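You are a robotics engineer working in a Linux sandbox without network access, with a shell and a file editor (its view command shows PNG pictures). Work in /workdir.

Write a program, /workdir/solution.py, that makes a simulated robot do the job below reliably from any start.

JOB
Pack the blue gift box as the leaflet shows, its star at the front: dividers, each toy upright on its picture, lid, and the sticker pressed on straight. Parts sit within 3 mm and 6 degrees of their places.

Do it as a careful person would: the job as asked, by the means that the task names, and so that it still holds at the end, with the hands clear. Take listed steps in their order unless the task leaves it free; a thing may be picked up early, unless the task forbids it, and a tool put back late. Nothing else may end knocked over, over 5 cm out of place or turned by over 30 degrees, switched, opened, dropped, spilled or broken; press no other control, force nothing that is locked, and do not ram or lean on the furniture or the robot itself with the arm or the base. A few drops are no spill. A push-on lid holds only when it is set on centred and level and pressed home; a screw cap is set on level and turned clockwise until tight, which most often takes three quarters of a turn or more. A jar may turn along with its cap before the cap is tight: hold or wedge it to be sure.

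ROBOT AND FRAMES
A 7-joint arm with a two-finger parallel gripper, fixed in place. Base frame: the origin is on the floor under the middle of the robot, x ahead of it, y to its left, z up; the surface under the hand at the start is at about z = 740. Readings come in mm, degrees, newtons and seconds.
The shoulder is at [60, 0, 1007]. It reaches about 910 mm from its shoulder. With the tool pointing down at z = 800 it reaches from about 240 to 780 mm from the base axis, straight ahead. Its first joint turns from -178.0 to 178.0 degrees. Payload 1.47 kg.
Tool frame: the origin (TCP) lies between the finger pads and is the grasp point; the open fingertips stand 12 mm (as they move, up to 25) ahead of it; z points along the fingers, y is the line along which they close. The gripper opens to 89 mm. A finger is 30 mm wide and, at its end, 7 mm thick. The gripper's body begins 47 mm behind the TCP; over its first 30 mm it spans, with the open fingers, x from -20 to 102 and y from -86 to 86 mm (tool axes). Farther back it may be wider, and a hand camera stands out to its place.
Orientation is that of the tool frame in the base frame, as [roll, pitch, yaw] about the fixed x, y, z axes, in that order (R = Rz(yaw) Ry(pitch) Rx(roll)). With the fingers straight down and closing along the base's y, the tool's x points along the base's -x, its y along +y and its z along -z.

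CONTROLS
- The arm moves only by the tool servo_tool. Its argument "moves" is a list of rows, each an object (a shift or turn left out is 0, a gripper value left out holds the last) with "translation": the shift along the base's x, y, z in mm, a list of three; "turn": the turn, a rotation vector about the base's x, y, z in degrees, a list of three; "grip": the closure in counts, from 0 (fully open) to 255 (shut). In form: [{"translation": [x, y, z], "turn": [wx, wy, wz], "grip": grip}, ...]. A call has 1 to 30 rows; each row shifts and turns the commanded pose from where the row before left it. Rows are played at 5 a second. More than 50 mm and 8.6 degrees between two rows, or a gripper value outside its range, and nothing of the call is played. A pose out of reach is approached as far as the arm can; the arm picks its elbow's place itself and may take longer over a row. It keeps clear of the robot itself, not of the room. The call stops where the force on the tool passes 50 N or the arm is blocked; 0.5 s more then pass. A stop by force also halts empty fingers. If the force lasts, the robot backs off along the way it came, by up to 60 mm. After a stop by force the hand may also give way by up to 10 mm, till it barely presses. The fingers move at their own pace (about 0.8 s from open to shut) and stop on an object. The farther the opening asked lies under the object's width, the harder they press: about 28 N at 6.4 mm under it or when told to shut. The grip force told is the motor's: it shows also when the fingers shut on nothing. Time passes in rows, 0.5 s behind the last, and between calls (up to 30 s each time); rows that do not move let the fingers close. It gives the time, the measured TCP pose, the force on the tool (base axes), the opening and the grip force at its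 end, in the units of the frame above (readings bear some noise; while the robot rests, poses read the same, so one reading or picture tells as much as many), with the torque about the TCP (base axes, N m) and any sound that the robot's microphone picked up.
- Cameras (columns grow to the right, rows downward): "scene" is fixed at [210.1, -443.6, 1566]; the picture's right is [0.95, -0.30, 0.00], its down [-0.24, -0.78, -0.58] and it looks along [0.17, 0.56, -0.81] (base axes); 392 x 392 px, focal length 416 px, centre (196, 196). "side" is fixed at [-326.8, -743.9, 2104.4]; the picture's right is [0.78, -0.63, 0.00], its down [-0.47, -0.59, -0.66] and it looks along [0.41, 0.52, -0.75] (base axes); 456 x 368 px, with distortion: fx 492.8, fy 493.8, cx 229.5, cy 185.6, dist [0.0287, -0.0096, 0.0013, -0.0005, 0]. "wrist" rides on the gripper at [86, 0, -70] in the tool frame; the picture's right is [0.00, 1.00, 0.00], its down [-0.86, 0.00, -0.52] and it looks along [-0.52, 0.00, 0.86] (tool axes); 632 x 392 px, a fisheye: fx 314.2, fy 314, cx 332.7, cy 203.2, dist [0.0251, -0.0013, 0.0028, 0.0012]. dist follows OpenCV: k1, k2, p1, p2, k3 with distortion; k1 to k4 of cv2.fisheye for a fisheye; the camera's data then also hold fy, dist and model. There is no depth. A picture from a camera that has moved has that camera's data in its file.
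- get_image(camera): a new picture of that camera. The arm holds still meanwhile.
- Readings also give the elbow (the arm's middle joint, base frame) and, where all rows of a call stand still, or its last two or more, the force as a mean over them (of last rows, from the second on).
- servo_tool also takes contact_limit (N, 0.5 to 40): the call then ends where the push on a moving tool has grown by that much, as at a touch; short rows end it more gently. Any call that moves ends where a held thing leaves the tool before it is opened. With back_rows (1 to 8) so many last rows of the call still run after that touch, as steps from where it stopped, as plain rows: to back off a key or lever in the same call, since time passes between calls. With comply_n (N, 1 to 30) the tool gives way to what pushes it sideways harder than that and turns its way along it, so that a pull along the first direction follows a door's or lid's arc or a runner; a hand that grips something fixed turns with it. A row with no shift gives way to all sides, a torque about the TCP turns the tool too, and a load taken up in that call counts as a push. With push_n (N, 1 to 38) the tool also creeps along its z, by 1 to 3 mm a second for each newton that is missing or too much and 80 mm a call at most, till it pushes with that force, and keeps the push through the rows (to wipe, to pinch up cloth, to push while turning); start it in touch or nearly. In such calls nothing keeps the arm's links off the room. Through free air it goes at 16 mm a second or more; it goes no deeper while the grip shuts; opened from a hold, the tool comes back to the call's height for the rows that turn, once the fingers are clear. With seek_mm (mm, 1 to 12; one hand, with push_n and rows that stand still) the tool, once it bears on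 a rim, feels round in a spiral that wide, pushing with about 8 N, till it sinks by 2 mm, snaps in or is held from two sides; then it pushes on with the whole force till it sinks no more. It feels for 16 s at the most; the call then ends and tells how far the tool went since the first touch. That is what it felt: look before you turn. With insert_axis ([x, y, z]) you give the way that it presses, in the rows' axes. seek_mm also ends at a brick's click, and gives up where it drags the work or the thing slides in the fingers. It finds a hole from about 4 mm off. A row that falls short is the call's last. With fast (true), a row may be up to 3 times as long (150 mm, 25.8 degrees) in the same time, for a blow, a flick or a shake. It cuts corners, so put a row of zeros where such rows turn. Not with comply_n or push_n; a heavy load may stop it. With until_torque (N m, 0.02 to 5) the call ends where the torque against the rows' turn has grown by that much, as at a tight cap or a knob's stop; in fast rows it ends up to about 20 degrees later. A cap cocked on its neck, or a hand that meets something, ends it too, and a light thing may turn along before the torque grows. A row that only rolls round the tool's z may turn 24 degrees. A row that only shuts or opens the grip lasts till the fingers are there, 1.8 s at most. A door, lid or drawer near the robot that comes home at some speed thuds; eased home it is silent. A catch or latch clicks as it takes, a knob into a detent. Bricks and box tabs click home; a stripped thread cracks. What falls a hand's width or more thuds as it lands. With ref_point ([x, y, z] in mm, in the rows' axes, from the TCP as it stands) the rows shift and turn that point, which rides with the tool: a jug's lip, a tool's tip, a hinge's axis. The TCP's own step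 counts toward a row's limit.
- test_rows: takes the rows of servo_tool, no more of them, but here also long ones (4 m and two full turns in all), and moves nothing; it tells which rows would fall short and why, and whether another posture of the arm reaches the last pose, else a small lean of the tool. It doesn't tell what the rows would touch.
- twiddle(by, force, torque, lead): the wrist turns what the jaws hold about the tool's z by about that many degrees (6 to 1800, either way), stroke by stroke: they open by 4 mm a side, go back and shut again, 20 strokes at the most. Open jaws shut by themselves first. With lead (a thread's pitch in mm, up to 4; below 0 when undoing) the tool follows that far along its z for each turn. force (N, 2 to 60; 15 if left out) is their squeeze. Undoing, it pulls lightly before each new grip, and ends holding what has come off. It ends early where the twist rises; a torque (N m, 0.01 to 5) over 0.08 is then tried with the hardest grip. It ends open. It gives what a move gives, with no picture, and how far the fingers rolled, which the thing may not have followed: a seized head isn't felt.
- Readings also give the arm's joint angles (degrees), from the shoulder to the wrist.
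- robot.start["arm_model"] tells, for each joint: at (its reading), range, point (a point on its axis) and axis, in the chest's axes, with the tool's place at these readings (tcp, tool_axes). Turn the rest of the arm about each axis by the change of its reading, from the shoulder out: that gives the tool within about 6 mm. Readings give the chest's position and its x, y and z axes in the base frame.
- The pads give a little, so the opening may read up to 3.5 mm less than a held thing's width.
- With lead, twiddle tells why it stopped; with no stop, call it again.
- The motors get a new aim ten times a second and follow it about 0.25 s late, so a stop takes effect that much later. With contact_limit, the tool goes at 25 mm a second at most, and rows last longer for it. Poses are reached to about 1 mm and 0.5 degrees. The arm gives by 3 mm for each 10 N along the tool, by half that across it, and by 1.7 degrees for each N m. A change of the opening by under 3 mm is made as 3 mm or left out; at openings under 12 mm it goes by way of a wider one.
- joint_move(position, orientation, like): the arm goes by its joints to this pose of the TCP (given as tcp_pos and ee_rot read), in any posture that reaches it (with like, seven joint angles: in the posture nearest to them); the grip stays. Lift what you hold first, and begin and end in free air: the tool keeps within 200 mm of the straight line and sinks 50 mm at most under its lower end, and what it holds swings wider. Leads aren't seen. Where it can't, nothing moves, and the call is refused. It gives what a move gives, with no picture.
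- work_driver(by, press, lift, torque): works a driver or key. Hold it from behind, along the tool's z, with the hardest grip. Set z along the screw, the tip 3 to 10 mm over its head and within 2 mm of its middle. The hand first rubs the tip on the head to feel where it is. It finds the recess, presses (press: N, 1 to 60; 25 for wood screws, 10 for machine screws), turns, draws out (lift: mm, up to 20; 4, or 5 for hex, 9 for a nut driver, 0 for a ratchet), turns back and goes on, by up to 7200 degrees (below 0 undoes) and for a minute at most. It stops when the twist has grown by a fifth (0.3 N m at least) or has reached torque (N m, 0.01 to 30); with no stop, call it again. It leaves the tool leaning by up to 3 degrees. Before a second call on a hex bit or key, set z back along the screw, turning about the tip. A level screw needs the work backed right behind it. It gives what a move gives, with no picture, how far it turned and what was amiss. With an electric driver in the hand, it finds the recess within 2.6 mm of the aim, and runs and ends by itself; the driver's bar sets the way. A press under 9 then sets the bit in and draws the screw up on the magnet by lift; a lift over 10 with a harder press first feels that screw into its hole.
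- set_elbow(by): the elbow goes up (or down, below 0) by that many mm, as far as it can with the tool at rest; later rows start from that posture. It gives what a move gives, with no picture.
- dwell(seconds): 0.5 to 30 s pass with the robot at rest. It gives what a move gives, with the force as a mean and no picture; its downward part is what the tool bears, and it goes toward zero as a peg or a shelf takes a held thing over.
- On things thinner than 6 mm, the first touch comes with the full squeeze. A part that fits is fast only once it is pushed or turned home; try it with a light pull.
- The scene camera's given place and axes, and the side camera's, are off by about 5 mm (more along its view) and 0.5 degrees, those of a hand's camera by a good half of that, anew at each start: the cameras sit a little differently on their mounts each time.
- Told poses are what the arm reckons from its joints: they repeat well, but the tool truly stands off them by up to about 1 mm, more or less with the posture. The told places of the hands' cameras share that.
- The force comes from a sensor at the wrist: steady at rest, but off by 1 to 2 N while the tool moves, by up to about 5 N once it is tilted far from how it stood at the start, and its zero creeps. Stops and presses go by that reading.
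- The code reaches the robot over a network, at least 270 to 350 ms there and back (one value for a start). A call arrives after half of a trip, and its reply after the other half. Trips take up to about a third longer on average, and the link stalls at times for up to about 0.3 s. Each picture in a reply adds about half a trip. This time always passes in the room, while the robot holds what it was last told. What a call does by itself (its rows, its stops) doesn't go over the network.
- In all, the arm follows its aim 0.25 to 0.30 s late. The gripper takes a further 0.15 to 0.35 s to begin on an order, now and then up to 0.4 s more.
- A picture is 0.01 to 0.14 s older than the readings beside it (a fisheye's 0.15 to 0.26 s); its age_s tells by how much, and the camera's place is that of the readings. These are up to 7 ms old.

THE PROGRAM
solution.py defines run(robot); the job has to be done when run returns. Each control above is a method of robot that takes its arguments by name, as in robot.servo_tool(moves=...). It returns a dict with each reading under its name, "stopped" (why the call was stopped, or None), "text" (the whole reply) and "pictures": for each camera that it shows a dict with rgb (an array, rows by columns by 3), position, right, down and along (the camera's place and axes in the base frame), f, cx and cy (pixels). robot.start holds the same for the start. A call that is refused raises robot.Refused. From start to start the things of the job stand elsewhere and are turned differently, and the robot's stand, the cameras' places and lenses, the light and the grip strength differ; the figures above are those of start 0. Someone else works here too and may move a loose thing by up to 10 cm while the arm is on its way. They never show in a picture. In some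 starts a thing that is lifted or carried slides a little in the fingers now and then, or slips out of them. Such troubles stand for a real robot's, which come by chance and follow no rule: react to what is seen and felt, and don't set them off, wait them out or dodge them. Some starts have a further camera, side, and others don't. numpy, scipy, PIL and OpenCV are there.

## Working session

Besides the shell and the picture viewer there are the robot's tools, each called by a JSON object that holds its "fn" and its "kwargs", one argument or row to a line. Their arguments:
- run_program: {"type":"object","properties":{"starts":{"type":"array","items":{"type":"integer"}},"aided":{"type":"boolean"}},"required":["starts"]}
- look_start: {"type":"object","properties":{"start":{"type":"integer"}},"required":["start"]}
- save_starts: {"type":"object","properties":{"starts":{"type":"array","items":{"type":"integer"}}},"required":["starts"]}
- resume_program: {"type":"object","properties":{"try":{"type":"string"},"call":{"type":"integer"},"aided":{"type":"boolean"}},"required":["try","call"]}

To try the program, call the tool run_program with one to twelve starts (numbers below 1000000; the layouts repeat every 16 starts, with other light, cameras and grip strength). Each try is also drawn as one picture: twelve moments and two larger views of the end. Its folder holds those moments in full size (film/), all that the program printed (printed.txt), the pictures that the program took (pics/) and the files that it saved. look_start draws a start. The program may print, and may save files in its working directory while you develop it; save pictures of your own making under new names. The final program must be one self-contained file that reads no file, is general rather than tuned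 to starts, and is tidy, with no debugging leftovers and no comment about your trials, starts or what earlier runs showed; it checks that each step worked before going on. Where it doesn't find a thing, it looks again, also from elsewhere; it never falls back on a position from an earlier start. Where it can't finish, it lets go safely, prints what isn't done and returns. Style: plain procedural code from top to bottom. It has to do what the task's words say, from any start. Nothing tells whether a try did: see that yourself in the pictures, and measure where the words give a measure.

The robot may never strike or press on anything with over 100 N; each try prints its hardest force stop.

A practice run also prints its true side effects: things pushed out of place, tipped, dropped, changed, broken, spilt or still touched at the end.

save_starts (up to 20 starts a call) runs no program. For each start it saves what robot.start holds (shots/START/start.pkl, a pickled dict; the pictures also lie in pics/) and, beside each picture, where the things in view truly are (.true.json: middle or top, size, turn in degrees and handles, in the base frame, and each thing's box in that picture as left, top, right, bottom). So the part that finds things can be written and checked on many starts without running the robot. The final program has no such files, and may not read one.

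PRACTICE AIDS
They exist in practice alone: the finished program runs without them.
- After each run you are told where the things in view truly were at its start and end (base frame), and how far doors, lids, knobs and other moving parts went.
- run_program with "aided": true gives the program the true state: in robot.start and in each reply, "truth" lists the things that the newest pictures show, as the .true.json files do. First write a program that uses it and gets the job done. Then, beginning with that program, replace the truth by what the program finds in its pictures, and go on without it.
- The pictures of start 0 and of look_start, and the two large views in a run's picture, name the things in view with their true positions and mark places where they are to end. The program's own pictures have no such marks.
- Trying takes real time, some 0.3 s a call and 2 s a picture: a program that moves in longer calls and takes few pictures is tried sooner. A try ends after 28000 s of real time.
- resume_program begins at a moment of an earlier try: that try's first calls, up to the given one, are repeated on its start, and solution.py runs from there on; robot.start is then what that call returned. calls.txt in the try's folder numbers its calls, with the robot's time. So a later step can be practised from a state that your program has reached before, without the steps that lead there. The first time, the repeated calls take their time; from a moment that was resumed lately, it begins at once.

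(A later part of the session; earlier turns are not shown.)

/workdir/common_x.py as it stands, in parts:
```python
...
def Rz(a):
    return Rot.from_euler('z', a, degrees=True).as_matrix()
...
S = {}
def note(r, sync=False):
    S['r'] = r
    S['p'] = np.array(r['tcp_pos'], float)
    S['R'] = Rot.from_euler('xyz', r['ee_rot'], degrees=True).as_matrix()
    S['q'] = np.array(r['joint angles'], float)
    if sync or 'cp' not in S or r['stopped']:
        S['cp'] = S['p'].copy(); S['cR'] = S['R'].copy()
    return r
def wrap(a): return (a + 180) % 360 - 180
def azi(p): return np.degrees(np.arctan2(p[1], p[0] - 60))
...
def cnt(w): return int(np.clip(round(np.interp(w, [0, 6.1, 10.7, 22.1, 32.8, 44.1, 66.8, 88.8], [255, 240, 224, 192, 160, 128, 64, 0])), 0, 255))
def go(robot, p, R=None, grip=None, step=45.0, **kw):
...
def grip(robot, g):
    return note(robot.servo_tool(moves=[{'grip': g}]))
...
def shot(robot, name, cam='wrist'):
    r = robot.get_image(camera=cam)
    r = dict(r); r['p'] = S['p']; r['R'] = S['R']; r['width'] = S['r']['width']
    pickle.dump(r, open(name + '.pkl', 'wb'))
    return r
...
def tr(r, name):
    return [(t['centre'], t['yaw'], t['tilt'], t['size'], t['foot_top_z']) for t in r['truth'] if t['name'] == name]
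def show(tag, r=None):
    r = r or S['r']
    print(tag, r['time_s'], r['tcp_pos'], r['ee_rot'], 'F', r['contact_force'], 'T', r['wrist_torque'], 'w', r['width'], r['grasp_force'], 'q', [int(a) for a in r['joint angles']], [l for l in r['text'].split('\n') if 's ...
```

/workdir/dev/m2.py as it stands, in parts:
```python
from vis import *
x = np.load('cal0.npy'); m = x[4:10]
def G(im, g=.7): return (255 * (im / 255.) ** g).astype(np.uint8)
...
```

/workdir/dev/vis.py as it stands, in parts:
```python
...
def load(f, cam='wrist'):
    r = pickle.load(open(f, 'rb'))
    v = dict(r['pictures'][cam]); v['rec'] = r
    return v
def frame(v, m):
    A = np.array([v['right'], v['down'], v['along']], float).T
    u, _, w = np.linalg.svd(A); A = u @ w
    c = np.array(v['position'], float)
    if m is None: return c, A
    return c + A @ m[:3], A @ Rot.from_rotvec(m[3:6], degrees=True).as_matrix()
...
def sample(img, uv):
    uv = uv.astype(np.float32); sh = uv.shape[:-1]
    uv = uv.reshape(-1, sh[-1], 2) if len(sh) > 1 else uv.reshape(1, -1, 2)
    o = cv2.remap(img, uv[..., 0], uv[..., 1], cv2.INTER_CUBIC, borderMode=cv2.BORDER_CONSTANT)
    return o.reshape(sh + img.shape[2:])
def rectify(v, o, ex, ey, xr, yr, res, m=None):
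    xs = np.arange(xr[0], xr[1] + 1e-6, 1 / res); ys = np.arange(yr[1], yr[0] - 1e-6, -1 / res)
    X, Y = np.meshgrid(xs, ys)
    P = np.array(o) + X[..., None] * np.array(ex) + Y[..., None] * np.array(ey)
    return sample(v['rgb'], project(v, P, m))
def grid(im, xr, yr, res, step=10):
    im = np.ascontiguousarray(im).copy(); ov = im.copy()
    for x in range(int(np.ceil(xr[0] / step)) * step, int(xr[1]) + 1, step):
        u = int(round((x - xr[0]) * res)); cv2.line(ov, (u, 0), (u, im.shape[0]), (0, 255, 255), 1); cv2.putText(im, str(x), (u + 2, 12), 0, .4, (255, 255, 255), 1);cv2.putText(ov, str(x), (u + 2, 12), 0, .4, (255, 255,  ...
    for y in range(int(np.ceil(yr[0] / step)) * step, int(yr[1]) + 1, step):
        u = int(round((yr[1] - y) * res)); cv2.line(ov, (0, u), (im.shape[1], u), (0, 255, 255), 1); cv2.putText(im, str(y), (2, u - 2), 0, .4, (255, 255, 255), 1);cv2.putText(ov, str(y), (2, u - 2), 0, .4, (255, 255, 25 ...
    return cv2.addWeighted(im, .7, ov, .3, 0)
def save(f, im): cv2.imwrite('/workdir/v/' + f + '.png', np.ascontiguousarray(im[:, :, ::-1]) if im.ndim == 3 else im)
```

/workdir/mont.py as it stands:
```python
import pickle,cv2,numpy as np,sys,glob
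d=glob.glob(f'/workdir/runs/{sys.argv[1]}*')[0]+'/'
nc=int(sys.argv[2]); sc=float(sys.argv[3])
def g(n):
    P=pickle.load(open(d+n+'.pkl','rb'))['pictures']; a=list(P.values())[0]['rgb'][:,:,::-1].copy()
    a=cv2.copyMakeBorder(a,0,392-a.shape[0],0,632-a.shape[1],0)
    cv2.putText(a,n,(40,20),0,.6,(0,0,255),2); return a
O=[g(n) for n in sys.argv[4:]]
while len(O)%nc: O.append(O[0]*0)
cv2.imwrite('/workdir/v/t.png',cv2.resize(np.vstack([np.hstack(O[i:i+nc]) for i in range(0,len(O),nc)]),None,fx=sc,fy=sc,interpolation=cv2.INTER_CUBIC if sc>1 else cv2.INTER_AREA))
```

View /workdir/v/t.png

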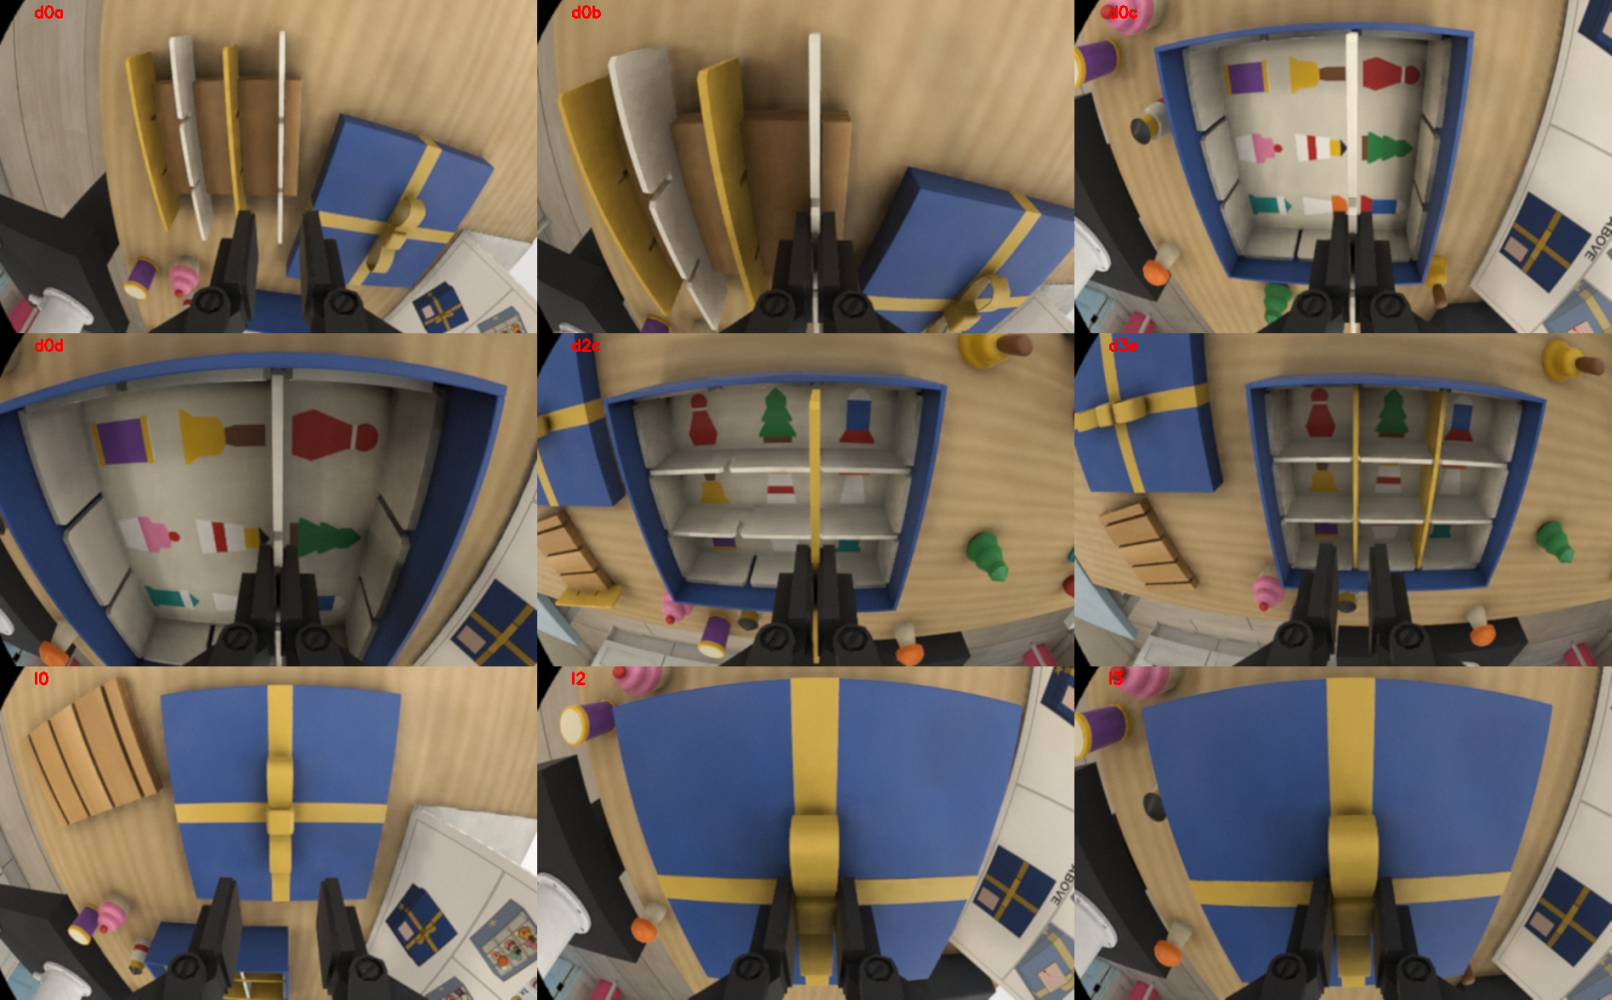

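```bash
cd /workdir; cat >> common_x.py <<'E'
def fk(M, q):
    R = np.eye(3); t = np.zeros(3); pts = []; axs = []
    for i in range(7):
        a = np.array(M['axis'][i]); a = a / np.linalg.norm(a); c = np.array(M['point'][i])
        pts.append(R @ c + t); axs.append(R @ a)
        Q = Rot.from_rotvec(a * (q[i] - M['at'][i]), degrees=True).as_matrix()
        t = R @ (c - Q @ c) + t; R = R @ Q
    ch = np.array([0, 0, 1007.1])
    return R @ M['tcp'] + t + ch, R @ np.array(M['tool_axes']).T, np.array(pts) + ch, np.array(axs)
def ik(M, p, R, q0, pull=None):
    q = np.array(q0, float); pull = q.copy() if pull is None else pull
    lo, hi = np.array(M['range']).T
    for it in range(80):
        pp, RR, pts, axs = fk(M, q)
        e = np.r_[p - pp, 300 * Rot.from_matrix(R @ RR.T).as_rotvec()]
        J = np.c_[np.cross(axs, pp - pts), 300 * axs].T * np.pi / 180
        Ji = J.T @ np.linalg.inv(J @ J.T + .01 * np.eye(6))
        d = Ji @ e + (np.eye(7) - Ji @ J) @ (pull - q) * (.3 if it < 60 else 0)
        q = np.clip(q + d * min(1, 15 / (abs(d).max() + 1e-9)), lo + 3, hi - 3)
    return q, np.linalg.norm(e), pts
def pinch(heading, theta, side):
    z = Rz(heading) @ [np.sin(np.radians(theta)), 0, -np.cos(np.radians(theta))]
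    x = Rz(heading) @ [0, side, 0]
    return np.array([x, np.cross(z, x), z]).T
E
cat > dev/k1.py <<'E'
exec(open('/workdir/common_x.py').read())
M = pickle.load(open('/workdir/shots/0/start.pkl', 'rb'))['arm_model']
print(fk(M, [45, 43, -7, 84, 6, 52, -53])[:2])
for th in (30, 45, 55, 65):
  for (p, h) in (([590, -114, 816], -6), ([458, -120, 816], 15), ([420, 110, 808], 1), ([383, 213, 808], 2)):
    for side in (1, -1):
        R = pinch(h, th, side); P = np.array(p) - 24 * R[:, 2]
        q, e, pts = ik(M, P, R, [azi(P), 0, 0, 130, 0, -20, -90 * side])
        print(th, p, side, q.round(), round(e, 1), pts[3].round(), pts[5].round())
E
python3 dev/k1.py
```

```text
(array([552.51, 408.63, 798.38]), array([[ 0.01,  1.  ,  0.02],
       [ 1.  , -0.01,  0.01],
       [ 0.01,  0.02, -1.  ]]))
30 [590, -114, 816] 1 [ -32.   13.   19.  140.    3.   -2. -101.] 0.0 [ 168.  -46. 1281.] [ 393.  -78. 1013.]
30 [590, -114, 816] -1 [-32.  13.  19. 140.   3.  -2.  79.] 0.0 [ 168.  -46. 1281.] [ 393.  -78. 1013.]
30 [458, -120, 816] 1 [ -13.   11.  -30.  140. -111.  -32.  -27.] 0.0 [ 152.  -48. 1286.] [ 315. -228. 1033.]
30 [458, -120, 816] -1 [ -13.   11.  -30.  140. -111.  -32.  153.] 0.0 [ 152.  -48. 1286.] [ 316. -228. 1033.]
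30 [420, 110, 808] 1 [-22. -17.  50. 172.   9.  -8. -71.] 0.0 [  28.   57. 1298.] [ 223.   82. 1007.]
30 [420, 110, 808] -1 [-22. -17.  50. 172.   9.  -8. 109.] 0.0 [  28.   57. 1298.] [ 223.   82. 1007.]
30 [383, 213, 808] 1 [  38.    7.   23.  147.  108.  -30. -145.] 0.0 [ 113.   68. 1292.] [ 208.  270. 1021.]
30 [383, 213, 808] -1 [ 38.   7.  23. 147. 108. -30.  34.] 0.0 [ 113.   68. 1292.] [ 208.  270. 1021.]
45 [590, -114, 816] 1 [-21.  19.   3. 148. -15. -31. -86.] 0.0 [ 195.  -49. 1268.] [346. -93. 954.]
45 [590, -114, 816] -1 [-21.  19.   3. 148. -15. -31.  94.] 0.0 [ 195.  -49. 1268.] [346. -93. 954.]
45 [458, -120, 816] 1 [-38.  15. -13. 155. -76. -44. -74.] 0.0 [ 151.  -85. 1277.] [ 228. -203.  956.]
45 [458, -120, 816] -1 [-38.  15. -13. 155. -76. -44. 106.] 0.0 [ 151.  -85. 1277.] [ 229. -203.  956.]
45 [420, 110, 808] 1 [ 33.   8.   9. 175.  41. -47. -89.] 0.0 [ 131.   56. 1291.] [175. 105. 946.]
45 [420, 110, 808] -1 [ 33.   8.   9. 175.  41. -47.  91.] 0.0 [ 131.   56. 1291.] [175. 105. 946.]
45 [383, 213, 808] 1 [ 56.  14.  14. 161.  73. -46. -99.] 0.0 [ 117.  106. 1279.] [138. 216. 946.]
45 [383, 213, 808] -1 [ 56.  14.  14. 161.  73. -46.  81.] 0.0 [ 117.  106. 1279.] [138. 216. 946.]
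55 [590, -114, 816] 1 [-19.  27.   1. 149. -13. -51. -89.] 0.0 [ 229.  -57. 1245.] [326. -87. 909.]
55 [590, -114, 816] -1 [-19.  27.   1. 149. -13. -51.  91.] 0.0 [ 229.  -57. 1245.] [326. -87. 909.]
55 [458, -120, 816] 1 [-42.  24. -10. 157. -67. -59. -90.] 0.0 [ 179. -120. 1252.] [ 202. -189.  909.]
55 [458, -120, 816] -1 [-42.  24. -10. 157. -67. -59.  90.] 0.0 [ 179. -120. 1253.] [ 202. -189.  909.]
55 [420, 110, 808] 1 [ 35.  25.   7. 174.  36. -72. -79.] 0.0 [ 196.  104. 1251.] [156.  91. 902.]
55 [420, 110, 808] -1 [ 35.  25.   7. 174.  36. -72. 101.] 0.0 [ 195.  104. 1251.] [156.  91. 902.]
55 [383, 213, 808] 1 [ 60.  25.  12. 162.  66. -62. -84.] 0.0 [ 136.  155. 1250.] [118. 196. 901.]
55 [383, 213, 808] -1 [ 60.  25.  12. 162.  66. -62.  96.] 0.0 [ 136.  155. 1250.] [118. 196. 901.]
65 [590, -114, 816] 1 [-18.  37.   0. 148. -12. -70. -91.] 0.0 [ 267.  -68. 1209.] [314. -83. 862.]
65 [590, -114, 816] -1 [-18.  37.   0. 148. -12. -70.  89.] 0.0 [ 267.  -68. 1209.] [314. -83. 862.]
65 [458, -120, 816] 1 [-45.  36.  -8. 156. -64. -74. -99.] 0.0 [ 207. -158. 1212.] [ 187. -180.  862.]
65 [458, -120, 816] -1 [-45.  36.  -8. 156. -64. -74.  81.] 0.0 [ 207. -158. 1213.] [ 187. -180.  863.]
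65 [420, 110, 808] 1 [ 39.  43.   3. 170.  37. -92. -71.] 1.7 [ 243.  150. 1187.] [145.  81. 857.]
65 [420, 110, 808] -1 [ 39.  43.   3. 170.  37. -92. 109.] 1.7 [ 244.  150. 1187.] [145.  81. 857.]
65 [383, 213, 808] 1 [ 64.  39.   9. 160.  65. -77. -75.] 0.0 [ 152.  204. 1204.] [107. 183. 856.]
65 [383, 213, 808] -1 [ 64.  39.   9. 160.  65. -77. 105.] 0.0 [ 152.  204. 1204.] [108. 183. 856.]
```

```bash
cd /workdir; cat > ex4.py <<'E'
def run(robot):
    r = note(robot.start)
    M = r['arm_model']
    B = np.array([478.3, 163.7, 740]); by = -89; RB = Rz(by)
    grip(robot, 255)
    for xy in ([0, 0], [-60, 55], [60, -55], [60, 55], [-60, -55]):
        p = B + RB @ (xy + [0])
        go(robot, [p[0], p[1], 875]); go(robot, [p[0], p[1], 820], step=3, contact_limit=15); show('press')
        r = robot.get_image(camera='wrist'); print(tr(r, 'ribboned lid'))
        go(robot, [p[0], p[1], 875])
    go(robot, [480, 0, 950], grip=cnt(24))
    th = 45; h = -6
    R = pinch(h, th, 1); u = Rz(h) @ [1, 0, 0]
    tip = np.array([610, -116, 815.5]) - 13 * u + [0, 0, 1]
    P = tip - 25 * R[:, 2]
    P0 = P - 30 * u + [0, 0, 70]
    q, e, _ = ik(M, P0, R, [azi(P), 0, 0, 130, 0, -20, -90])
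    note(robot.joint_move(position=P0.tolist(), orientation=Rot.from_matrix(R).as_euler('xyz', degrees=True).tolist(), like=q.tolist()), True); show('pre'); shot(robot, 's0')
    go(robot, P - 25 * u); shot(robot, 's1')
    go(robot, P, step=5); show('in'); shot(robot, 's2')
    grip(robot, 255); show('shut'); r = shot(robot, 's3'); print(tr(r, 'gift sticker'))
    for k in range(4):
        go(robot, P + (k + 1) * (np.array([0, 0, 8.]) - 2 * u), step=2); show('peel'); r = shot(robot, f's{4 + k}'); print(tr(r, 'gift sticker'))
    go(robot, S['cp'] + [0, 0, 60]); r = shot(robot, 's8'); print(tr(r, 'gift sticker')); shot(robot, 'sc', 'scene')
E
cat common_x.py ex4.py > solution.py; tail -2 runs/005_start0/calls.txt
```

```text
78 118.2 s servo_tool
79 118.5 s get_image
```

{"fn": "resume_program", "kwargs": {
  "try": "runs/005_start0",
  "call": 78,
  "aided": true
}}

```text
start 0: the program ran to its end; ended at 187 s after 41 calls; force stops 0; side effects: tb label is still touched; picture: runs/006_start0/film.png
truly, at the start (base frame, mm): toy gift box middle [479.0, 163.0, 771.0], turned -89.0 degrees; long divider middle [356.0, 451.0, 763.0], turned -77.0 degrees; short divider middle [323.0, 444.0, 763.0], turned -77.0 degrees; long divider middle [423.0, 466.0, 763.0], turned -77.0 degrees; short divider middle [390.0, 459.0, 763.0], turned -77.0 degrees; wooden skittle middle [333.0, -241.0, 766.0], turned -172.0 degrees; wooden tree middle [415.0, -26.0, 766.0], turned -120.0 degrees; wooden rocket middle [562.0, -111.0, 766.0], turned -168.0 degrees; wooden bell middle [590.0, 23.0, 766.0], turned 13.0 degrees; wooden lighthouse middle [356.0, 197.0, 766.0], turned 69.0 degrees; wooden toadstool middle [279.0, 25.0, 766.0], turned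 -101.0 degrees; wooden drum middle [290.0, 252.0, 763.0], turned -27.0 degrees; wooden cupcake middle [349.0, 280.0, 766.0], turned -160.0 degrees; wooden tower middle [391.0, -210.0, 766.0], turned -69.0 degrees; ribboned lid middle [547.0, 405.0, 762.0], turned -90.0 degrees; gift sticker middle [610.0, -116.0, 816.0], turned -96.0 degrees
truly, at the end (base frame, mm): toy gift box middle [481.0, 165.0, 771.0], turned -89.0 degrees; long divider middle [456.0, 164.0, 762.0], turned -89.0 degrees; short divider middle [481.0, 192.0, 762.0], turned -179.0 degrees; short divider middle [481.0, 137.0, 762.0], turned -179.0 degrees; wooden skittle middle [333.0, -241.0, 766.0], turned -172.0 degrees; wooden tree middle [415.0, -26.0, 766.0], turned -120.0 degrees; wooden rocket middle [562.0, -111.0, 766.0], turned -168.0 degrees; wooden bell middle [590.0, 23.0, 766.0], turned 13.0 degrees; wooden lighthouse middle [356.0, 197.0, 766.0], turned 69.0 degrees; wooden toadstool middle [279.0, 25.0, 766.0], turned -101.0 degrees; wooden drum middle [290.0, 252.0, 763.0], turned -27.0 degrees; wooden cupcake middle [349.0, 280.0, 766.0], turned -160.0 degrees; wooden tower middle [391.0, -210.0, 766.0], turned -69.0 degrees; ribboned lid middle [481.0, 165.0, 806.0], turned -89.0 degrees; gift sticker middle [598.0, -114.0, 898.0], turned -96.0 degrees; label feeder middle [664.0, -122.0, 777.0], turned -96.0 degrees
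, 0.0, -0.02] w 0.0 21.9 q [33, 20, -9, 115, 4, 44, -68] 
[([481.0, 165.0, 806.0], -89.0, 0, [184.0, 166.0, 45.0], [784.0, 829.0])]
   stopped stopped in row 19: the force on the tool changed by as much as was asked; the commanded po
press 142.8 [423.6, 102.5, 829.0] [179.8, -0.1, 90.7] F [-0.7, -0.4, 3.2] T [-0.01, 0.0, -0.01] w 0.0 22.6 q [28, -3, -13, 146, -1, 36, -73] 
[([480.0, 165.0, 806.0], -89.0, 0, [184.0, 166.0, 45.0], [784.0, 829.0])]
   stopped stopped in row 19: the force on the tool changed by as much as was asked; the commanded po
press 151.3 [534.9, 105.0, 829.4] [179.7, -0.1, 90.7] F [-0.2, -0.2, 2.1] T [-0.03, -0.04, 0.0] w 0.0 22.0 q [25, 14, -12, 123, 4, 41, -81] 
[([481.0, 164.0, 806.0], -89.0, 0, [184.0, 166.0, 45.0], [784.0, 829.0])]
   stopped stopped in row 19: the force on the tool changed by as much as was asked; the commanded po
press 159.7 [422.3, 222.7, 829.4] [179.8, -0.1, 90.7] F [-0.4, -0.2, 2.1] T [0.06, 0.0, -0.01] w 0.0 22.4 q [34, 4, -3, 137, 0, 38, -59] 
[([481.0, 165.0, 806.0], -89.0, 0, [184.0, 166.0, 45.0], [784.0, 829.0])]
pre 166.5 [549.8, -109.1, 903.9] [134.9, 0.0, 84.0] F [1.2, -0.2, 0.9] T [0.04, 0.22, 0.01] w 23.9 0.1 q [-19, 2, -4, 150, -37, -20, -66] 
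in 171.0 [579.2, -112.9, 834.3] [134.9, 0.0, 84.0] F [1.2, -0.2, 0.9] T [0.03, 0.23, -0.01] w 23.9 0.0 q [-13, 19, -5, 146, -20, -31, -80] 
shut 173.3 [579.8, -113.1, 835.9] [134.6, 0.0, 83.9] F [2.8, -1.3, 4.1] T [0.07, 0.18, 0.03] w 0.4 23.9 q [-13, 19, -5, 146, -20, -31, -80] 
[([612.0, -116.0, 822.0], -96.0, 0, [44.0, 56.0, 0.0], [815.0, 829.0])]
peel 175.8 [577.6, -113.1, 842.5] [134.9, 0.0, 84.0] F [1.2, -0.1, 1.1] T [0.04, 0.26, 0.01] w 0.4 24.0 q [-14, 17, -5, 146, -21, -30, -79] 
[([609.0, -116.0, 825.0], -96.0, 18, [44.0, 56.0, 0.0], [815.0, 835.0])]
peel 178.3 [575.4, -112.5, 850.1] [134.8, 0.0, 83.9] F [1.5, -0.1, 1.1] T [0.03, 0.27, 0.0] w 0.4 23.1 q [-14, 15, -5, 147, -22, -29, -79] 
[([606.0, -115.0, 829.0], -96.0, 28, [44.0, 56.0, 0.0], [815.0, 843.0])]
peel 180.8 [573.6, -112.9, 858.8] [134.8, 0.0, 83.9] F [1.3, -0.3, 1.0] T [0.05, 0.24, 0.02] w 0.4 23.7 q [-15, 13, -5, 147, -23, -27, -78] 
[([602.0, -115.0, 833.0], -96.0, 40, [44.0, 56.0, 0.0], [815.0, 852.0])]
peel 183.3 [571.5, -112.6, 865.8] [134.9, 0.0, 83.9] F [1.5, 0.1, 1.1] T [0.0, 0.27, -0.04] w 0.4 23.8 q [-15, 12, -4, 147, -24, -26, -77] 
[([598.0, -115.0, 839.0], -96.0, 46, [44.0, 56.0, 0.0], [818.0, 859.0])]
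[([598.0, -114.0, 899.0], -96.0, 46, [44.0, 56.0, 0.0], [879.0, 919.0])]
```

```bash
cd /workdir; cut -c1-140 runs/006_start0/printed.txt | head -6;  python3 mont.py 006 3 0.85 s0 s1 s2 s3 s4 s5 s7 s8 sc
```

```text
   stopped stopped in row 13: the force on the tool changed by as much as was asked; the commanded po
press 124.8 [479.3, 164.0, 848.2] [179.8, -0.1, 90.7] F [-1.1, -0.4, 2.3] T [-0.02, -0.01, -0.01] w 0.0 22.9 q [33, 6, -12, 130, 2, 42, -70]
[([480.0, 164.0, 806.0], -89.0, 0, [184.0, 166.0, 45.0], [784.0, 829.0])]
   stopped stopped in row 19: the force on the tool changed by as much as was asked; the commanded po
press 133.6 [532.8, 224.4, 829.1] [179.8, -0.1, 90.7] F [-0.4, -0.3, 1.8] T [0.04, 0.0, -0.02] w 0.0 21.9 q [33, 20, -9, 115, 4, 44, -68] 
[([481.0, 165.0, 806.0], -89.0, 0, [184.0, 166.0, 45.0], [784.0, 829.0])]
```

View /workdir/v/t.png

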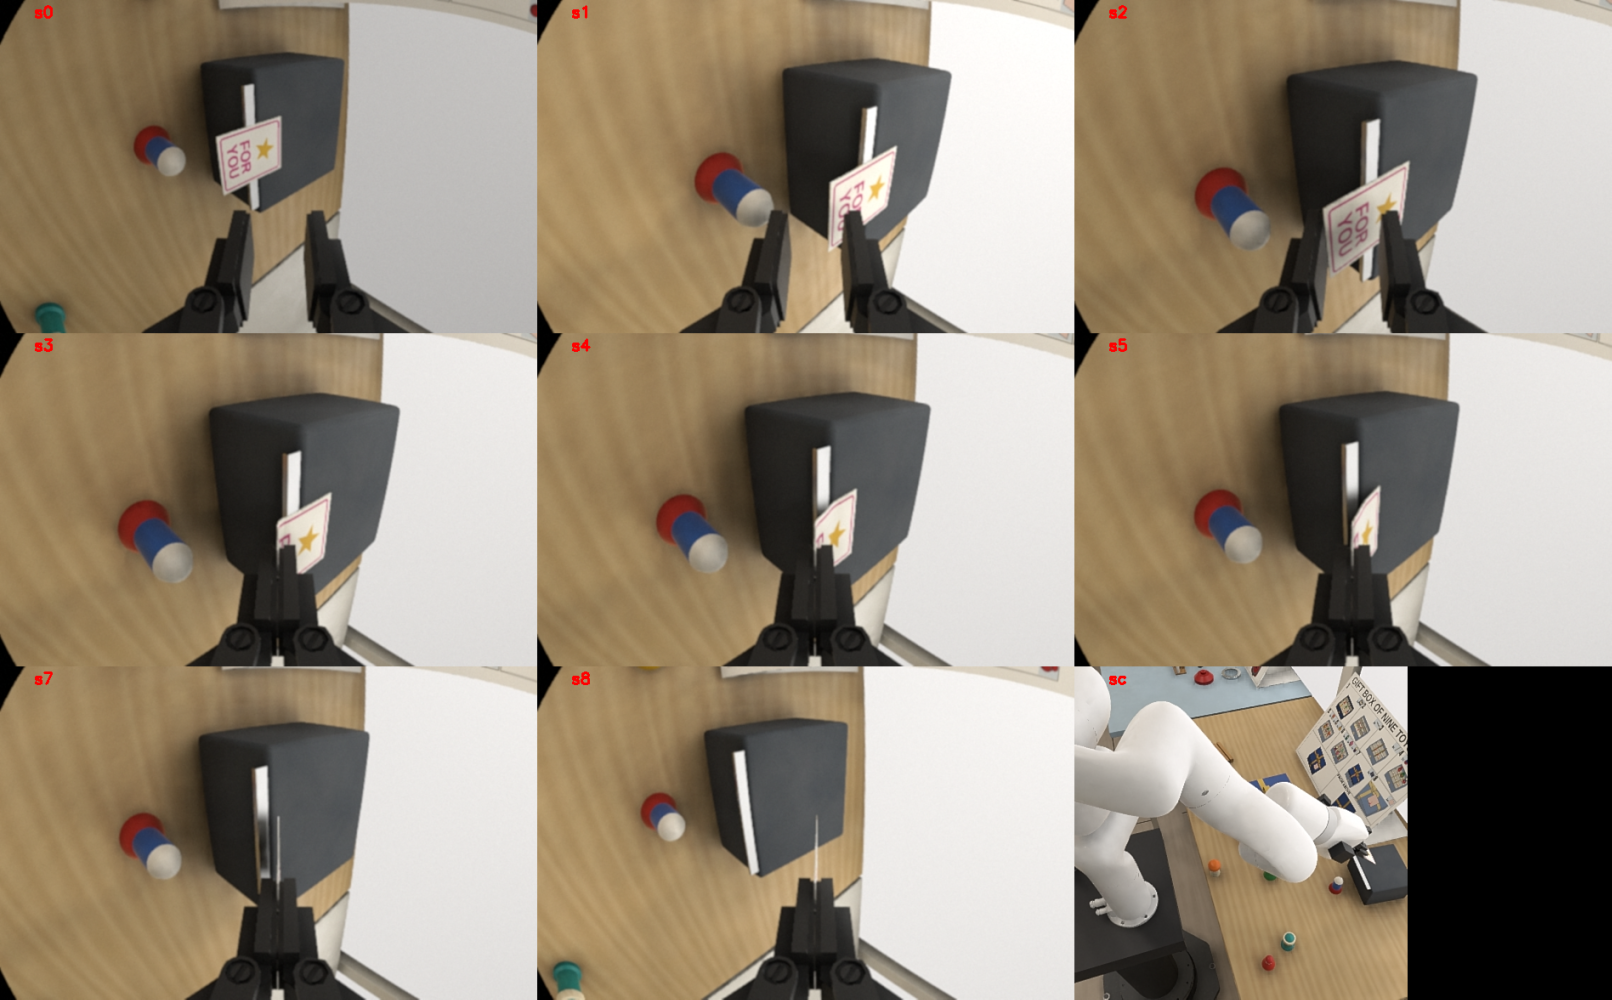

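```bash
cd /workdir/dev; cat > m3.py <<'E'
from vis import *
x = np.load('cal0.npy'); m = x[4:10]
out = []
for f in ('../runs/005_start0/leaf0.pkl', '../runs/005_start0/leaf1.pkl', '../runs/003_start0/leaf4.pkl'):
    v = load(f)
    c, A = frame(v, m)
    nrm = np.array([np.sin(np.radians(58)), 0, -np.cos(np.radians(58))]) 
    ex = Rz(-2) @ [0, -1., 0]; nrm = Rz(-2) @ nrm; ey = np.cross(ex, nrm)
    im = rectify(v, [690, 85, 797], ex, ey, (-90, 90), (-70, 70), 5, m)
    f = im.astype(np.float32)
    blue = cv2.morphologyEx((f[..., 2] - f[..., 0] > 14).astype(np.uint8), cv2.MORPH_CLOSE, np.ones((51, 51)))
    n, lab, st, cen = cv2.connectedComponentsWithStats(blue); k = 1 + st[1:, 4].argmax()
    pts = np.argwhere(lab == k)[:, ::-1]
    q = np.float32([pts[(pts @ d).argmax()] for d in ([-1, -1], [1, -1], [1, 1], [-1, 1])])
    g = cv2.GaussianBlur(f.sum(2), (0, 0), 1)
    lines = []
    for i in range(4):
        a, b = q[i], q[(i + 1) % 4]; t = (b - a) / np.linalg.norm(b - a); n = np.array([t[1], -t[0]])
        P = []
        for s in list(np.linspace(.05, .4, 20)) + list(np.linspace(.6, .95, 20)):
            ss = np.arange(-12, 14, .5); pr = sample(g, (a + (b - a) * s + ss[:, None] * n)[None])[0]
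            gr = np.clip(np.gradient(pr), 0, None); gr = np.clip(gr - .5 * gr.max(), 0, None); P.append(a + (b - a) * s + n * (gr @ ss) / gr.sum())
        l = cv2.fitLine(np.array(P, np.float32), cv2.DIST_HUBER, 0, .01, .01).ravel(); lines.append(np.cross([l[2], l[3], 1], [l[2] + l[0] * 100, l[3] + l[1] * 100, 1]))
    Q = np.array([np.cross(lines[i - 1], lines[i]) for i in range(4)]); Q = (Q[:, :2] / Q[:, 2:]).astype(np.float32); print(Q.ravel())
    k = 5
    D = np.float32([[-92, -83], [92, -83], [92, 83], [-92, 83]]) * k + [100 * k, 90 * k]
    w = cv2.warpPerspective(im, cv2.getPerspectiveTransform(Q, D.astype(np.float32)), (200 * k + 1, 180 * k + 1))
    out.append(cv2.resize(grid(w, (-100, 100), (-90, 90), k), None, fx=.6, fy=.6, interpolation=cv2.INTER_AREA))
    W = w.astype(float).sum(2)
    def edges(pr, xs):
        gr = np.gradient(cv2.GaussianBlur(pr[None], (0, 0), 3)[0])
        return [(round(float(xs[i]), 1), int(gr[i])) for i in range(1, len(gr) - 1) if abs(gr[i]) > 3 and abs(gr[i]) >= abs(gr[i - 1]) and abs(gr[i]) > abs(gr[i + 1])]
    print('x', edges(W[(90 + 30) * k:(90 + 60) * k].mean(0), np.arange(W.shape[1]) / k - 100))
    print('y', edges(W[:, (100 + 35) * k:(100 + 60) * k].mean(1), 90 - np.arange(W.shape[0]) / k))
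save('t', np.hstack(out))
E
python3 m3.py
```

```text
[217.19 278.94 625.07 281.7  616.2  642.75 214.93 640.28]
x [(-91.8, -20), (-7.6, 5), (7.6, -6), (31.2, 11), (74.4, -11), (92.0, 16)]
y [(83.2, -19), (7.2, 6), (-7.8, -6), (-19.0, 11), (-74.6, -10), (-83.2, 16), (-89.2, -3)]
[216.41 286.62 623.62 289.97 614.75 647.93 214.12 645.24]
x [(-92.0, -18), (-7.4, 5), (7.4, -5), (31.0, 11), (74.4, -11), (92.0, 18)]
y [(83.2, -20), (7.6, 6), (-7.4, -6), (-19.4, 11), (-75.0, -9), (-83.4, 16), (-89.0, -5)]
[210.83 288.9  609.25 291.44 603.18 644.1  208.76 641.01]
x [(-91.8, -15), (-7.6, 5), (7.4, -5), (31.6, 10), (74.8, -10), (91.8, 15)]
y [(82.2, -16), (7.8, 5), (-7.4, -5), (-19.4, 11), (-75.4, -9), (-83.4, 15), (-89.0, -3)]
```

View /workdir/v/t.png

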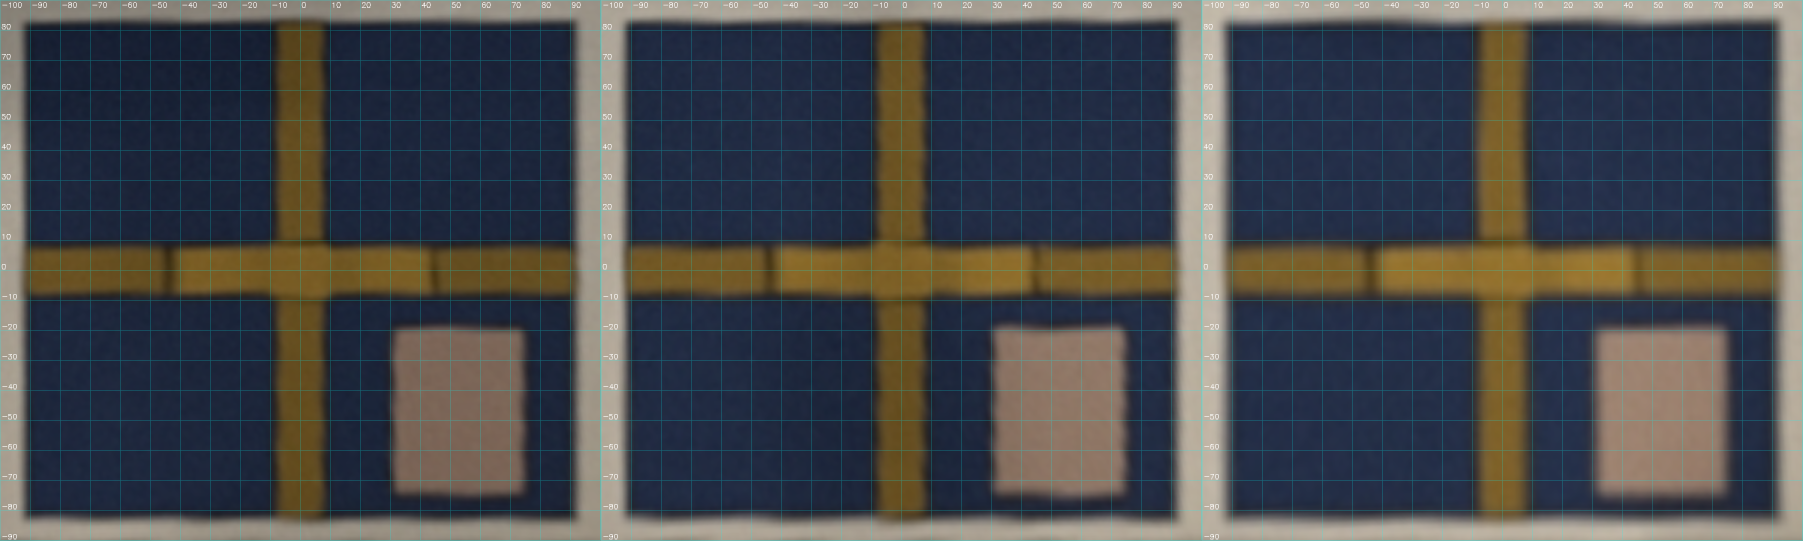

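```bash
cd /workdir; cat > ex5.py <<'E'
def run(robot):
    r = note(robot.start)
    M = r['arm_model']
    B = np.array([481, 165, 805.]); by = -89.2; RB = Rz(by)
    th = 45; h = by + 90
    R = pinch(h, th, 1); u = Rz(h) @ [1, 0, 0]; up = np.array([0, 0, 1.])
    far = B + RB @ [53, -19, 0]
    L = 41.3
    def tcp(du, dh): return far - du * u + dh * up - 24.4 * R[:, 2]
    def rep(n):
        r = shot(robot, n); t = tr(r, 'gift sticker')
        print(n, [((RB.T @ (np.array(a[0]) - B)).round(1), a[1:3], a[4]) for a in t], S['r']['contact_force'], S['r']['width'], [a[0] for a in tr(r, 'toy gift box')])
    go(robot, tcp(29.2, 70), R); show('over'); rep('p0')
    go(robot, tcp(29.2, 31), step=10); rep('p1')
    s = np.linspace(0, 1, 50); t0 = np.radians(90 - th)
    for k, a in enumerate([30, 15, 0]):
        ang = np.radians(a) + (t0 - np.radians(a)) * (1 - s) ** 2
        go(robot, tcp(L * np.cos(ang).mean(), L * np.sin(ang).mean()), step=2); rep(f'p{2 + k}')
    go(robot, tcp(39.5, 7.5), step=2); rep('p5')
    grip(robot, cnt(7)); rep('p6')
    go(robot, tcp(47, 9), step=2); rep('p7')
    go(robot, tcp(55, 10), step=2); rep('p8')
    go(robot, tcp(65, 12), step=2); rep('p9')
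    go(robot, tcp(75, 30), step=4); rep('p10')
    go(robot, tcp(75, 80), step=20); rep('p11')
E
cat common_x.py ex5.py > solution.py; tail -4 runs/006_start0/calls.txt
```

```text
116 183.7 s get_image
117 185.3 s servo_tool
118 185.6 s get_image
119 186.2 s get_image
```

{"fn": "resume_program", "kwargs": {
  "try": "runs/006_start0",
  "call": 117,
  "aided": true
}}

```text
start 0: the program ran to its end; ended at 214 s after 24 calls; force stops 0; side effects: tb label is still touched; picture: runs/007_start0/film.png
truly, at the start (base frame, mm): toy gift box middle [479.0, 163.0, 771.0], turned -89.0 degrees; long divider middle [356.0, 451.0, 763.0], turned -77.0 degrees; short divider middle [323.0, 444.0, 763.0], turned -77.0 degrees; long divider middle [423.0, 466.0, 763.0], turned -77.0 degrees; short divider middle [390.0, 459.0, 763.0], turned -77.0 degrees; wooden skittle middle [333.0, -241.0, 766.0], turned -172.0 degrees; wooden tree middle [415.0, -26.0, 766.0], turned -120.0 degrees; wooden rocket middle [562.0, -111.0, 766.0], turned -168.0 degrees; wooden bell middle [590.0, 23.0, 766.0], turned 13.0 degrees; wooden lighthouse middle [356.0, 197.0, 766.0], turned 69.0 degrees; wooden toadstool middle [279.0, 25.0, 766.0], turned -101.0 degrees; wooden drum middle [290.0, 252.0, 763.0], turned -27.0 degrees; wooden cupcake middle [349.0, 280.0, 766.0], turned -160.0 degrees; wooden tower middle [391.0, -210.0, 766.0], turned -69.0 degrees; ribboned lid middle [547.0, 405.0, 762.0], turned -90.0 degrees; gift sticker middle [610.0, -116.0, 816.0], turned -96.0 degrees
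truly, at the end (base frame, mm): toy gift box middle [481.0, 165.0, 771.0], turned -89.0 degrees; wooden skittle middle [333.0, -241.0, 766.0], turned -172.0 degrees; wooden tree middle [415.0, -26.0, 766.0], turned -120.0 degrees; wooden rocket middle [562.0, -111.0, 766.0], turned -168.0 degrees; wooden bell middle [590.0, 23.0, 766.0], turned 13.0 degrees; wooden lighthouse middle [356.0, 197.0, 766.0], turned 69.0 degrees; wooden toadstool middle [279.0, 25.0, 766.0], turned -101.0 degrees; wooden drum middle [290.0, 252.0, 763.0], turned -27.0 degrees; wooden cupcake middle [349.0, 280.0, 766.0], turned -160.0 degrees; wooden tower middle [391.0, -210.0, 766.0], turned -69.0 degrees; ribboned lid middle [481.0, 165.0, 806.0], turned -89.0 degrees; gift sticker middle [434.0, 103.0, 928.0], turned -91.0 degrees; leaflet middle [750.0, 192.0, 873.0], turned -92.0 degrees; label feeder middle [664.0, -122.0, 777.0], turned -96.0 degrees; card block middle [372.0, 454.0, 747.0], turned 13.0 degrees
over 188.4 [421.9, 102.2, 893.8] [135.0, 0.1, 90.7] F [1.5, -0.4, 1.2] T [0.04, 0.28, 0.04] w 0.4 23.2 q [-31, -34, 42, 174, -43, -17, -28] 
p0 [(array([ 60.5, -33.8,  62. ]), (-89.0, 46), [846.0, 887.0])] [1.5, -0.4, 1.2] 0.4 [[481.0, 165.0, 771.0]]
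p1 [(array([ 60.5, -33.8,  59. ]), (-89.0, 47), [844.0, 885.0])] [1.5, -0.1, 1.0] 0.4 [[481.0, 165.0, 771.0]]
p2 [(array([ 60.5, -33.8,  59. ]), (-89.0, 47), [844.0, 885.0])] [1.5, -0.1, 0.9] 0.4 [[481.0, 165.0, 771.0]]
p3 [(array([ 60.5, -33.8,  59. ]), (-89.0, 47), [844.0, 885.0])] [1.4, -0.2, 1.1] 0.4 [[481.0, 165.0, 771.0]]
p4 [(array([ 60.5, -33.8,  59. ]), (-89.0, 47), [844.0, 885.0])] [1.5, -0.1, 1.0] 0.4 [[481.0, 165.0, 771.0]]
p5 [(array([ 60.5, -33.8,  59. ]), (-89.0, 47), [844.0, 885.0])] [1.4, -0.1, 1.0] 0.4 [[481.0, 165.0, 771.0]]
p6 [(array([ 60.5, -35.8,  57. ]), (-89.0, 49), [841.0, 883.0])] [1.4, -0.3, 1.1] 5.7 [[481.0, 165.0, 771.0]]
p7 [(array([ 60.5, -36.8,  57. ]), (-89.0, 49), [841.0, 883.0])] [1.4, -0.2, 0.8] 5.7 [[481.0, 165.0, 771.0]]
p8 [(array([ 60.5, -36.8,  57. ]), (-89.0, 49), [841.0, 883.0])] [1.3, -0.2, 1.0] 5.7 [[481.0, 165.0, 771.0]]
p9 [(array([ 60.5, -36.8,  57. ]), (-89.0, 49), [841.0, 883.0])] [1.4, -0.2, 0.9] 5.7 [[481.0, 165.0, 771.0]]
p10 [(array([ 59.4, -46.8,  75. ]), (-89.0, 49), [859.0, 901.0])] [1.3, -0.1, 0.9] 5.7 [[481.0, 165.0, 771.0]]
p11 [(array([ 61.3, -47.9, 124. ]), (-91.0, 56), [904.0, 953.0])] [1.4, -0.2, 1.0] 5.7 [[481.0, 165.0, 771.0]]
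```

```bash
cd /workdir; cat > dev/k2.py <<'E'
exec(open('/workdir/common_x.py').read())
import json, glob
M = pickle.load(open('/workdir/shots/0/start.pkl', 'rb'))['arm_model']
def truth(i):
    T = {}
    for f in glob.glob(f'/workdir/shots/{i}/pics/*.true.json'):
        for t in json.load(open(f))['things']: T[t['name']] = t
    return T
rng = np.random.default_rng(0)
for i in (0, 7, 12, 14, 6, 11):
  T = truth(i); b = T['toy gift box']
  for th in (30, 45):
    tip = np.array(b['centre']) + Rz(b['yaw']) @ [53, -60, 40]; h = b['yaw'] + 90
    R = pinch(h, th, 1); P = tip - 24 * R[:, 2]
    sols = []
    for q5 in (-150, -100, -50, 0, 50, 100, 150):
      for q6 in (-30, 40):
        q0 = np.array([azi(P), 0, 0, 130, q5, q6, wrap(-90 - q5 + azi(P) - h)], float)
        q, e, pts = ik(M, P, R, q0)
        if e < .5 and pts[3][2] > 1150 and not any(abs(q - s)[3:].max() < 15 for s in sols): sols.append(q); print(i, th, 'rel', round(wrap(h - azi(P))), q.round(), pts[3].round(), pts[5].round())
E
python3 dev/k2.py
```

```text
0 30 rel -16 [ 19. -12. -11. 162. -88.   6.   3.] [  54.  -13. 1304.] [ 289.   31. 1047.]
0 30 rel -16 [ -54.  -19.   61.  155. -108.  -13.   30.] [  55.   86. 1292.] [ 319.   42. 1065.]
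0 30 rel -16 [-21. -18.  46. 172.   1.  -7. -65.] [  23.   54. 1298.] [ 225.   74. 1011.]
0 30 rel -16 [  31.   -3.   11.  158.   95.  -19. -148.] [  87.   28. 1302.] [ 249.  171. 1026.]
0 30 rel -16 [-21. -16.  59. 169.  47.  -7. -99.] [  28.   61. 1297.] [ 219.  118. 1008.]
0 30 rel -16 [-54. -11.  85. 145. 155. -11. 146.] [  72.   73. 1295.] [ 320.  170. 1067.]
0 45 rel -17 [  10.  -13.    8.  162. -139.   16.   64.] [  44.    5. 1304.] [ 277.   73. 1050.]
0 45 rel -17 [-65. -58.  85. 174. -43. -48.  -5.] [   5.  245. 1166.] [225.  30. 998.]
0 45 rel -17 [-62. -43.  86. 177. -26. -40. -25.] [  14.  198. 1225.] [207.  36. 980.]
0 45 rel -17 [ 33.   6.   9. 175.  41. -46. -90.] [ 126.   53. 1293.] [175. 105. 949.]
0 45 rel -17 [ -43.  -46.   93.  160.  145.   13. -172.] [ -59.  184. 1208.] [220. 181. 995.]
0 45 rel -17 [-45. -32.  82. 156. 172.   7. 144.] [  -8.  141. 1260.] [ 259.  167. 1034.]
7 30 rel -32 [ 124.   24.  -85.  138. -166.  -17.  120.] [  33.  132. 1272.] [ 303.  245. 1078.]
7 30 rel -32 [ 46. -11. -13. 159. -75.  18.  11.] [  64.  -13. 1304.] [ 262.  131. 1053.]
7 30 rel -32 [ -54.  -41.   80.  147. -112.  -27.   63.] [  -8.  181. 1234.] [ 307.  173. 1079.]
7 30 rel -32 [-19. -23.  62. 167. -11.   2. -35.] [ -10.   73. 1287.] [ 212.  142. 1024.]
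7 30 rel -32 [  42.    6.   19.  147.  110.  -29. -148.] [ 108.   66. 1293.] [ 210.  268. 1025.]
7 30 rel -32 [-25. -28.  81. 164.  42.   4. -74.] [ -36.  102. 1270.] [ 185.  182. 1009.]
7 30 rel -32 [-58. -20. 104. 137. 172. -17. 146.] [  43.  123. 1278.] [ 282.  269. 1067.]
7 45 rel -32 [  31.  -11.   10.  161. -106.   26.   50.] [  53.    7. 1305.] [ 234.  156. 1043.]
7 45 rel -32 [-34. -47.  81. 170. -39. -18.   5.] [ -83.  159. 1214.] [ 199.  128. 1007.]
7 45 rel -32 [ 56.  13.  14. 161.  74. -46. -99.] [ 114.  102. 1281.] [138. 214. 949.]
7 45 rel -32 [-35. -32. 104. 170.  41. -18. -58.] [ -46.  137. 1249.] [147. 162. 957.]
7 45 rel -32 [ -34.  -46.  107.  154.  124.   -0. -133.] [ -96.  167. 1198.] [151. 254. 963.]
7 45 rel -32 [-40. -40.  99. 146. 172.  -5. 165.] [ -57.  166. 1225.] [ 203.  277. 1017.]
12 30 rel -28 [ 120.   22.  -85.  138. -164.  -16.  113.] [  48.  125. 1277.] [ 321.  224. 1080.]
12 30 rel -28 [ 41. -10. -12. 159. -77.  15.   9.] [  68.   -8. 1305.] [ 276.  116. 1051.]
12 30 rel -28 [ -57.  -37.   80.  147. -110.  -25.   55.] [  12.  170. 1247.] [ 319.  151. 1077.]
12 30 rel -28 [-23. -21.  63. 166.  -9.  -1. -42.] [   4.   76. 1289.] [ 222.  132. 1020.]
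12 30 rel -28 [  39.    5.   18.  148.  107.  -27. -150.] [ 109.   61. 1294.] [ 226.  255. 1026.]
12 30 rel -28 [-29. -24.  81. 164.  41.   1. -79.] [ -14.   99. 1278.] [ 199.  173. 1008.]
12 30 rel -28 [-62. -19. 104. 137. 172. -16. 141.] [  55.  117. 1281.] [ 301.  252. 1070.]
12 45 rel -29 [  27.  -10.   10.  160. -113.   24.   52.] [  57.    8. 1305.] [ 251.  143. 1044.]
12 45 rel -29 [-41. -47.  83. 171. -35. -23.  -2.] [ -65.  177. 1211.] [ 209.  112. 1000.]
12 45 rel -29 [ 53.  12.  11. 164.  66. -45. -98.] [ 118.   94. 1284.] [153. 195. 949.]
12 45 rel -29 [ -36.  -49.  104.  154.  129.    5. -141.] [ -95.  177. 1189.] [170. 246. 969.]
12 45 rel -29 [-43. -39.  97. 147. 172.  -2. 160.] [ -43.  166. 1232.] [ 221.  260. 1021.]
14 30 rel -11 [  99.   16.  -40.  125. -164.  -14.   89.] [  76.  123. 1278.] [ 254.  355. 1083.]
14 30 rel -11 [ 47.   5.   5. 145. -77.   2. -11.] [ 110.   59. 1295.] [ 258.  248. 1038.]
14 30 rel -11 [ 111.   19.  -61.  130. -126.  -16.   48.] [  60.  126. 1277.] [ 280.  310. 1074.]
14 30 rel -11 [-53.  -9. 115. 154.  -5.  -7. -70.] [  58.   82. 1293.] [ 189.  243. 1010.]
14 30 rel -11 [ 127.   11.  -54.  149.   53.   -5. -118.] [  42.   96. 1288.] [ 145.  286. 1012.]
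14 30 rel -11 [ 82.  13. -12. 127. 145. -14. 144.] [  87.  116. 1280.] [ 188.  376. 1068.]
14 45 rel -11 [  61.    4.   -2.  142. -148.   13.   66.] [  98.   65. 1295.] [ 229.  281. 1051.]
14 45 rel -11 [136.  49. -82. 157. -41. -45. -16.] [ -67.  195. 1193.] [218. 205. 987.]
14 45 rel -11 [ 91.  14. -21. 160.  20. -37. -86.] [  76.  120. 1279.] [141. 221. 949.]
14 45 rel -11 [ 157.   52.  -79.  146.  134.   24. -170.] [-137.  141. 1179.] [110. 306. 993.]
14 45 rel -11 [  42.   17.   33.  158.   36.  -42. -107.] [ 135.  106. 1275.] [122. 240. 951.]
6 30 rel -128 [ 50.  33.  -5.  95. -18.  75.  54.] [ 196.  153. 1224.] [ 424.  375. 1076.]
6 30 rel -128 [ 24.  36.  27.  93. -34.  82.  65.] [ 243.  108. 1215.] [ 436.  369. 1080.]
6 30 rel -128 [ 91.  51. -60.  94.  19.  76.  28.] [ 103.  246. 1169.] [ 402.  397. 1063.]
6 45 rel -128 [ 34.  48.  23.  77. -40. 100.  66.] [ 255.  159. 1167.] [ 439.  435. 1051.]
6 45 rel -128 [ 57.  46. -11.  79. -20.  91.  54.] [ 201.  202. 1174.] [ 425.  441. 1046.]
11 30 rel 90 [ 49.  34.   0.  95.  34.  61. 151.] [ 197.  157. 1219.] [ 403.  396. 1064.]
11 30 rel 90 [ 79.  41. -39.  92.  57.  75. 140.] [ 137.  213. 1200.] [ 398.  408. 1070.]
11 45 rel 90 [ 30.  42.  18.  90.  35.  67. 147.] [ 252.  130. 1193.] [ 455.  368. 1032.]
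11 45 rel 90 [ 56.  42. -17.  88.  55.  78. 137.] [ 203.  184. 1192.] [ 453.  378. 1039.]
```

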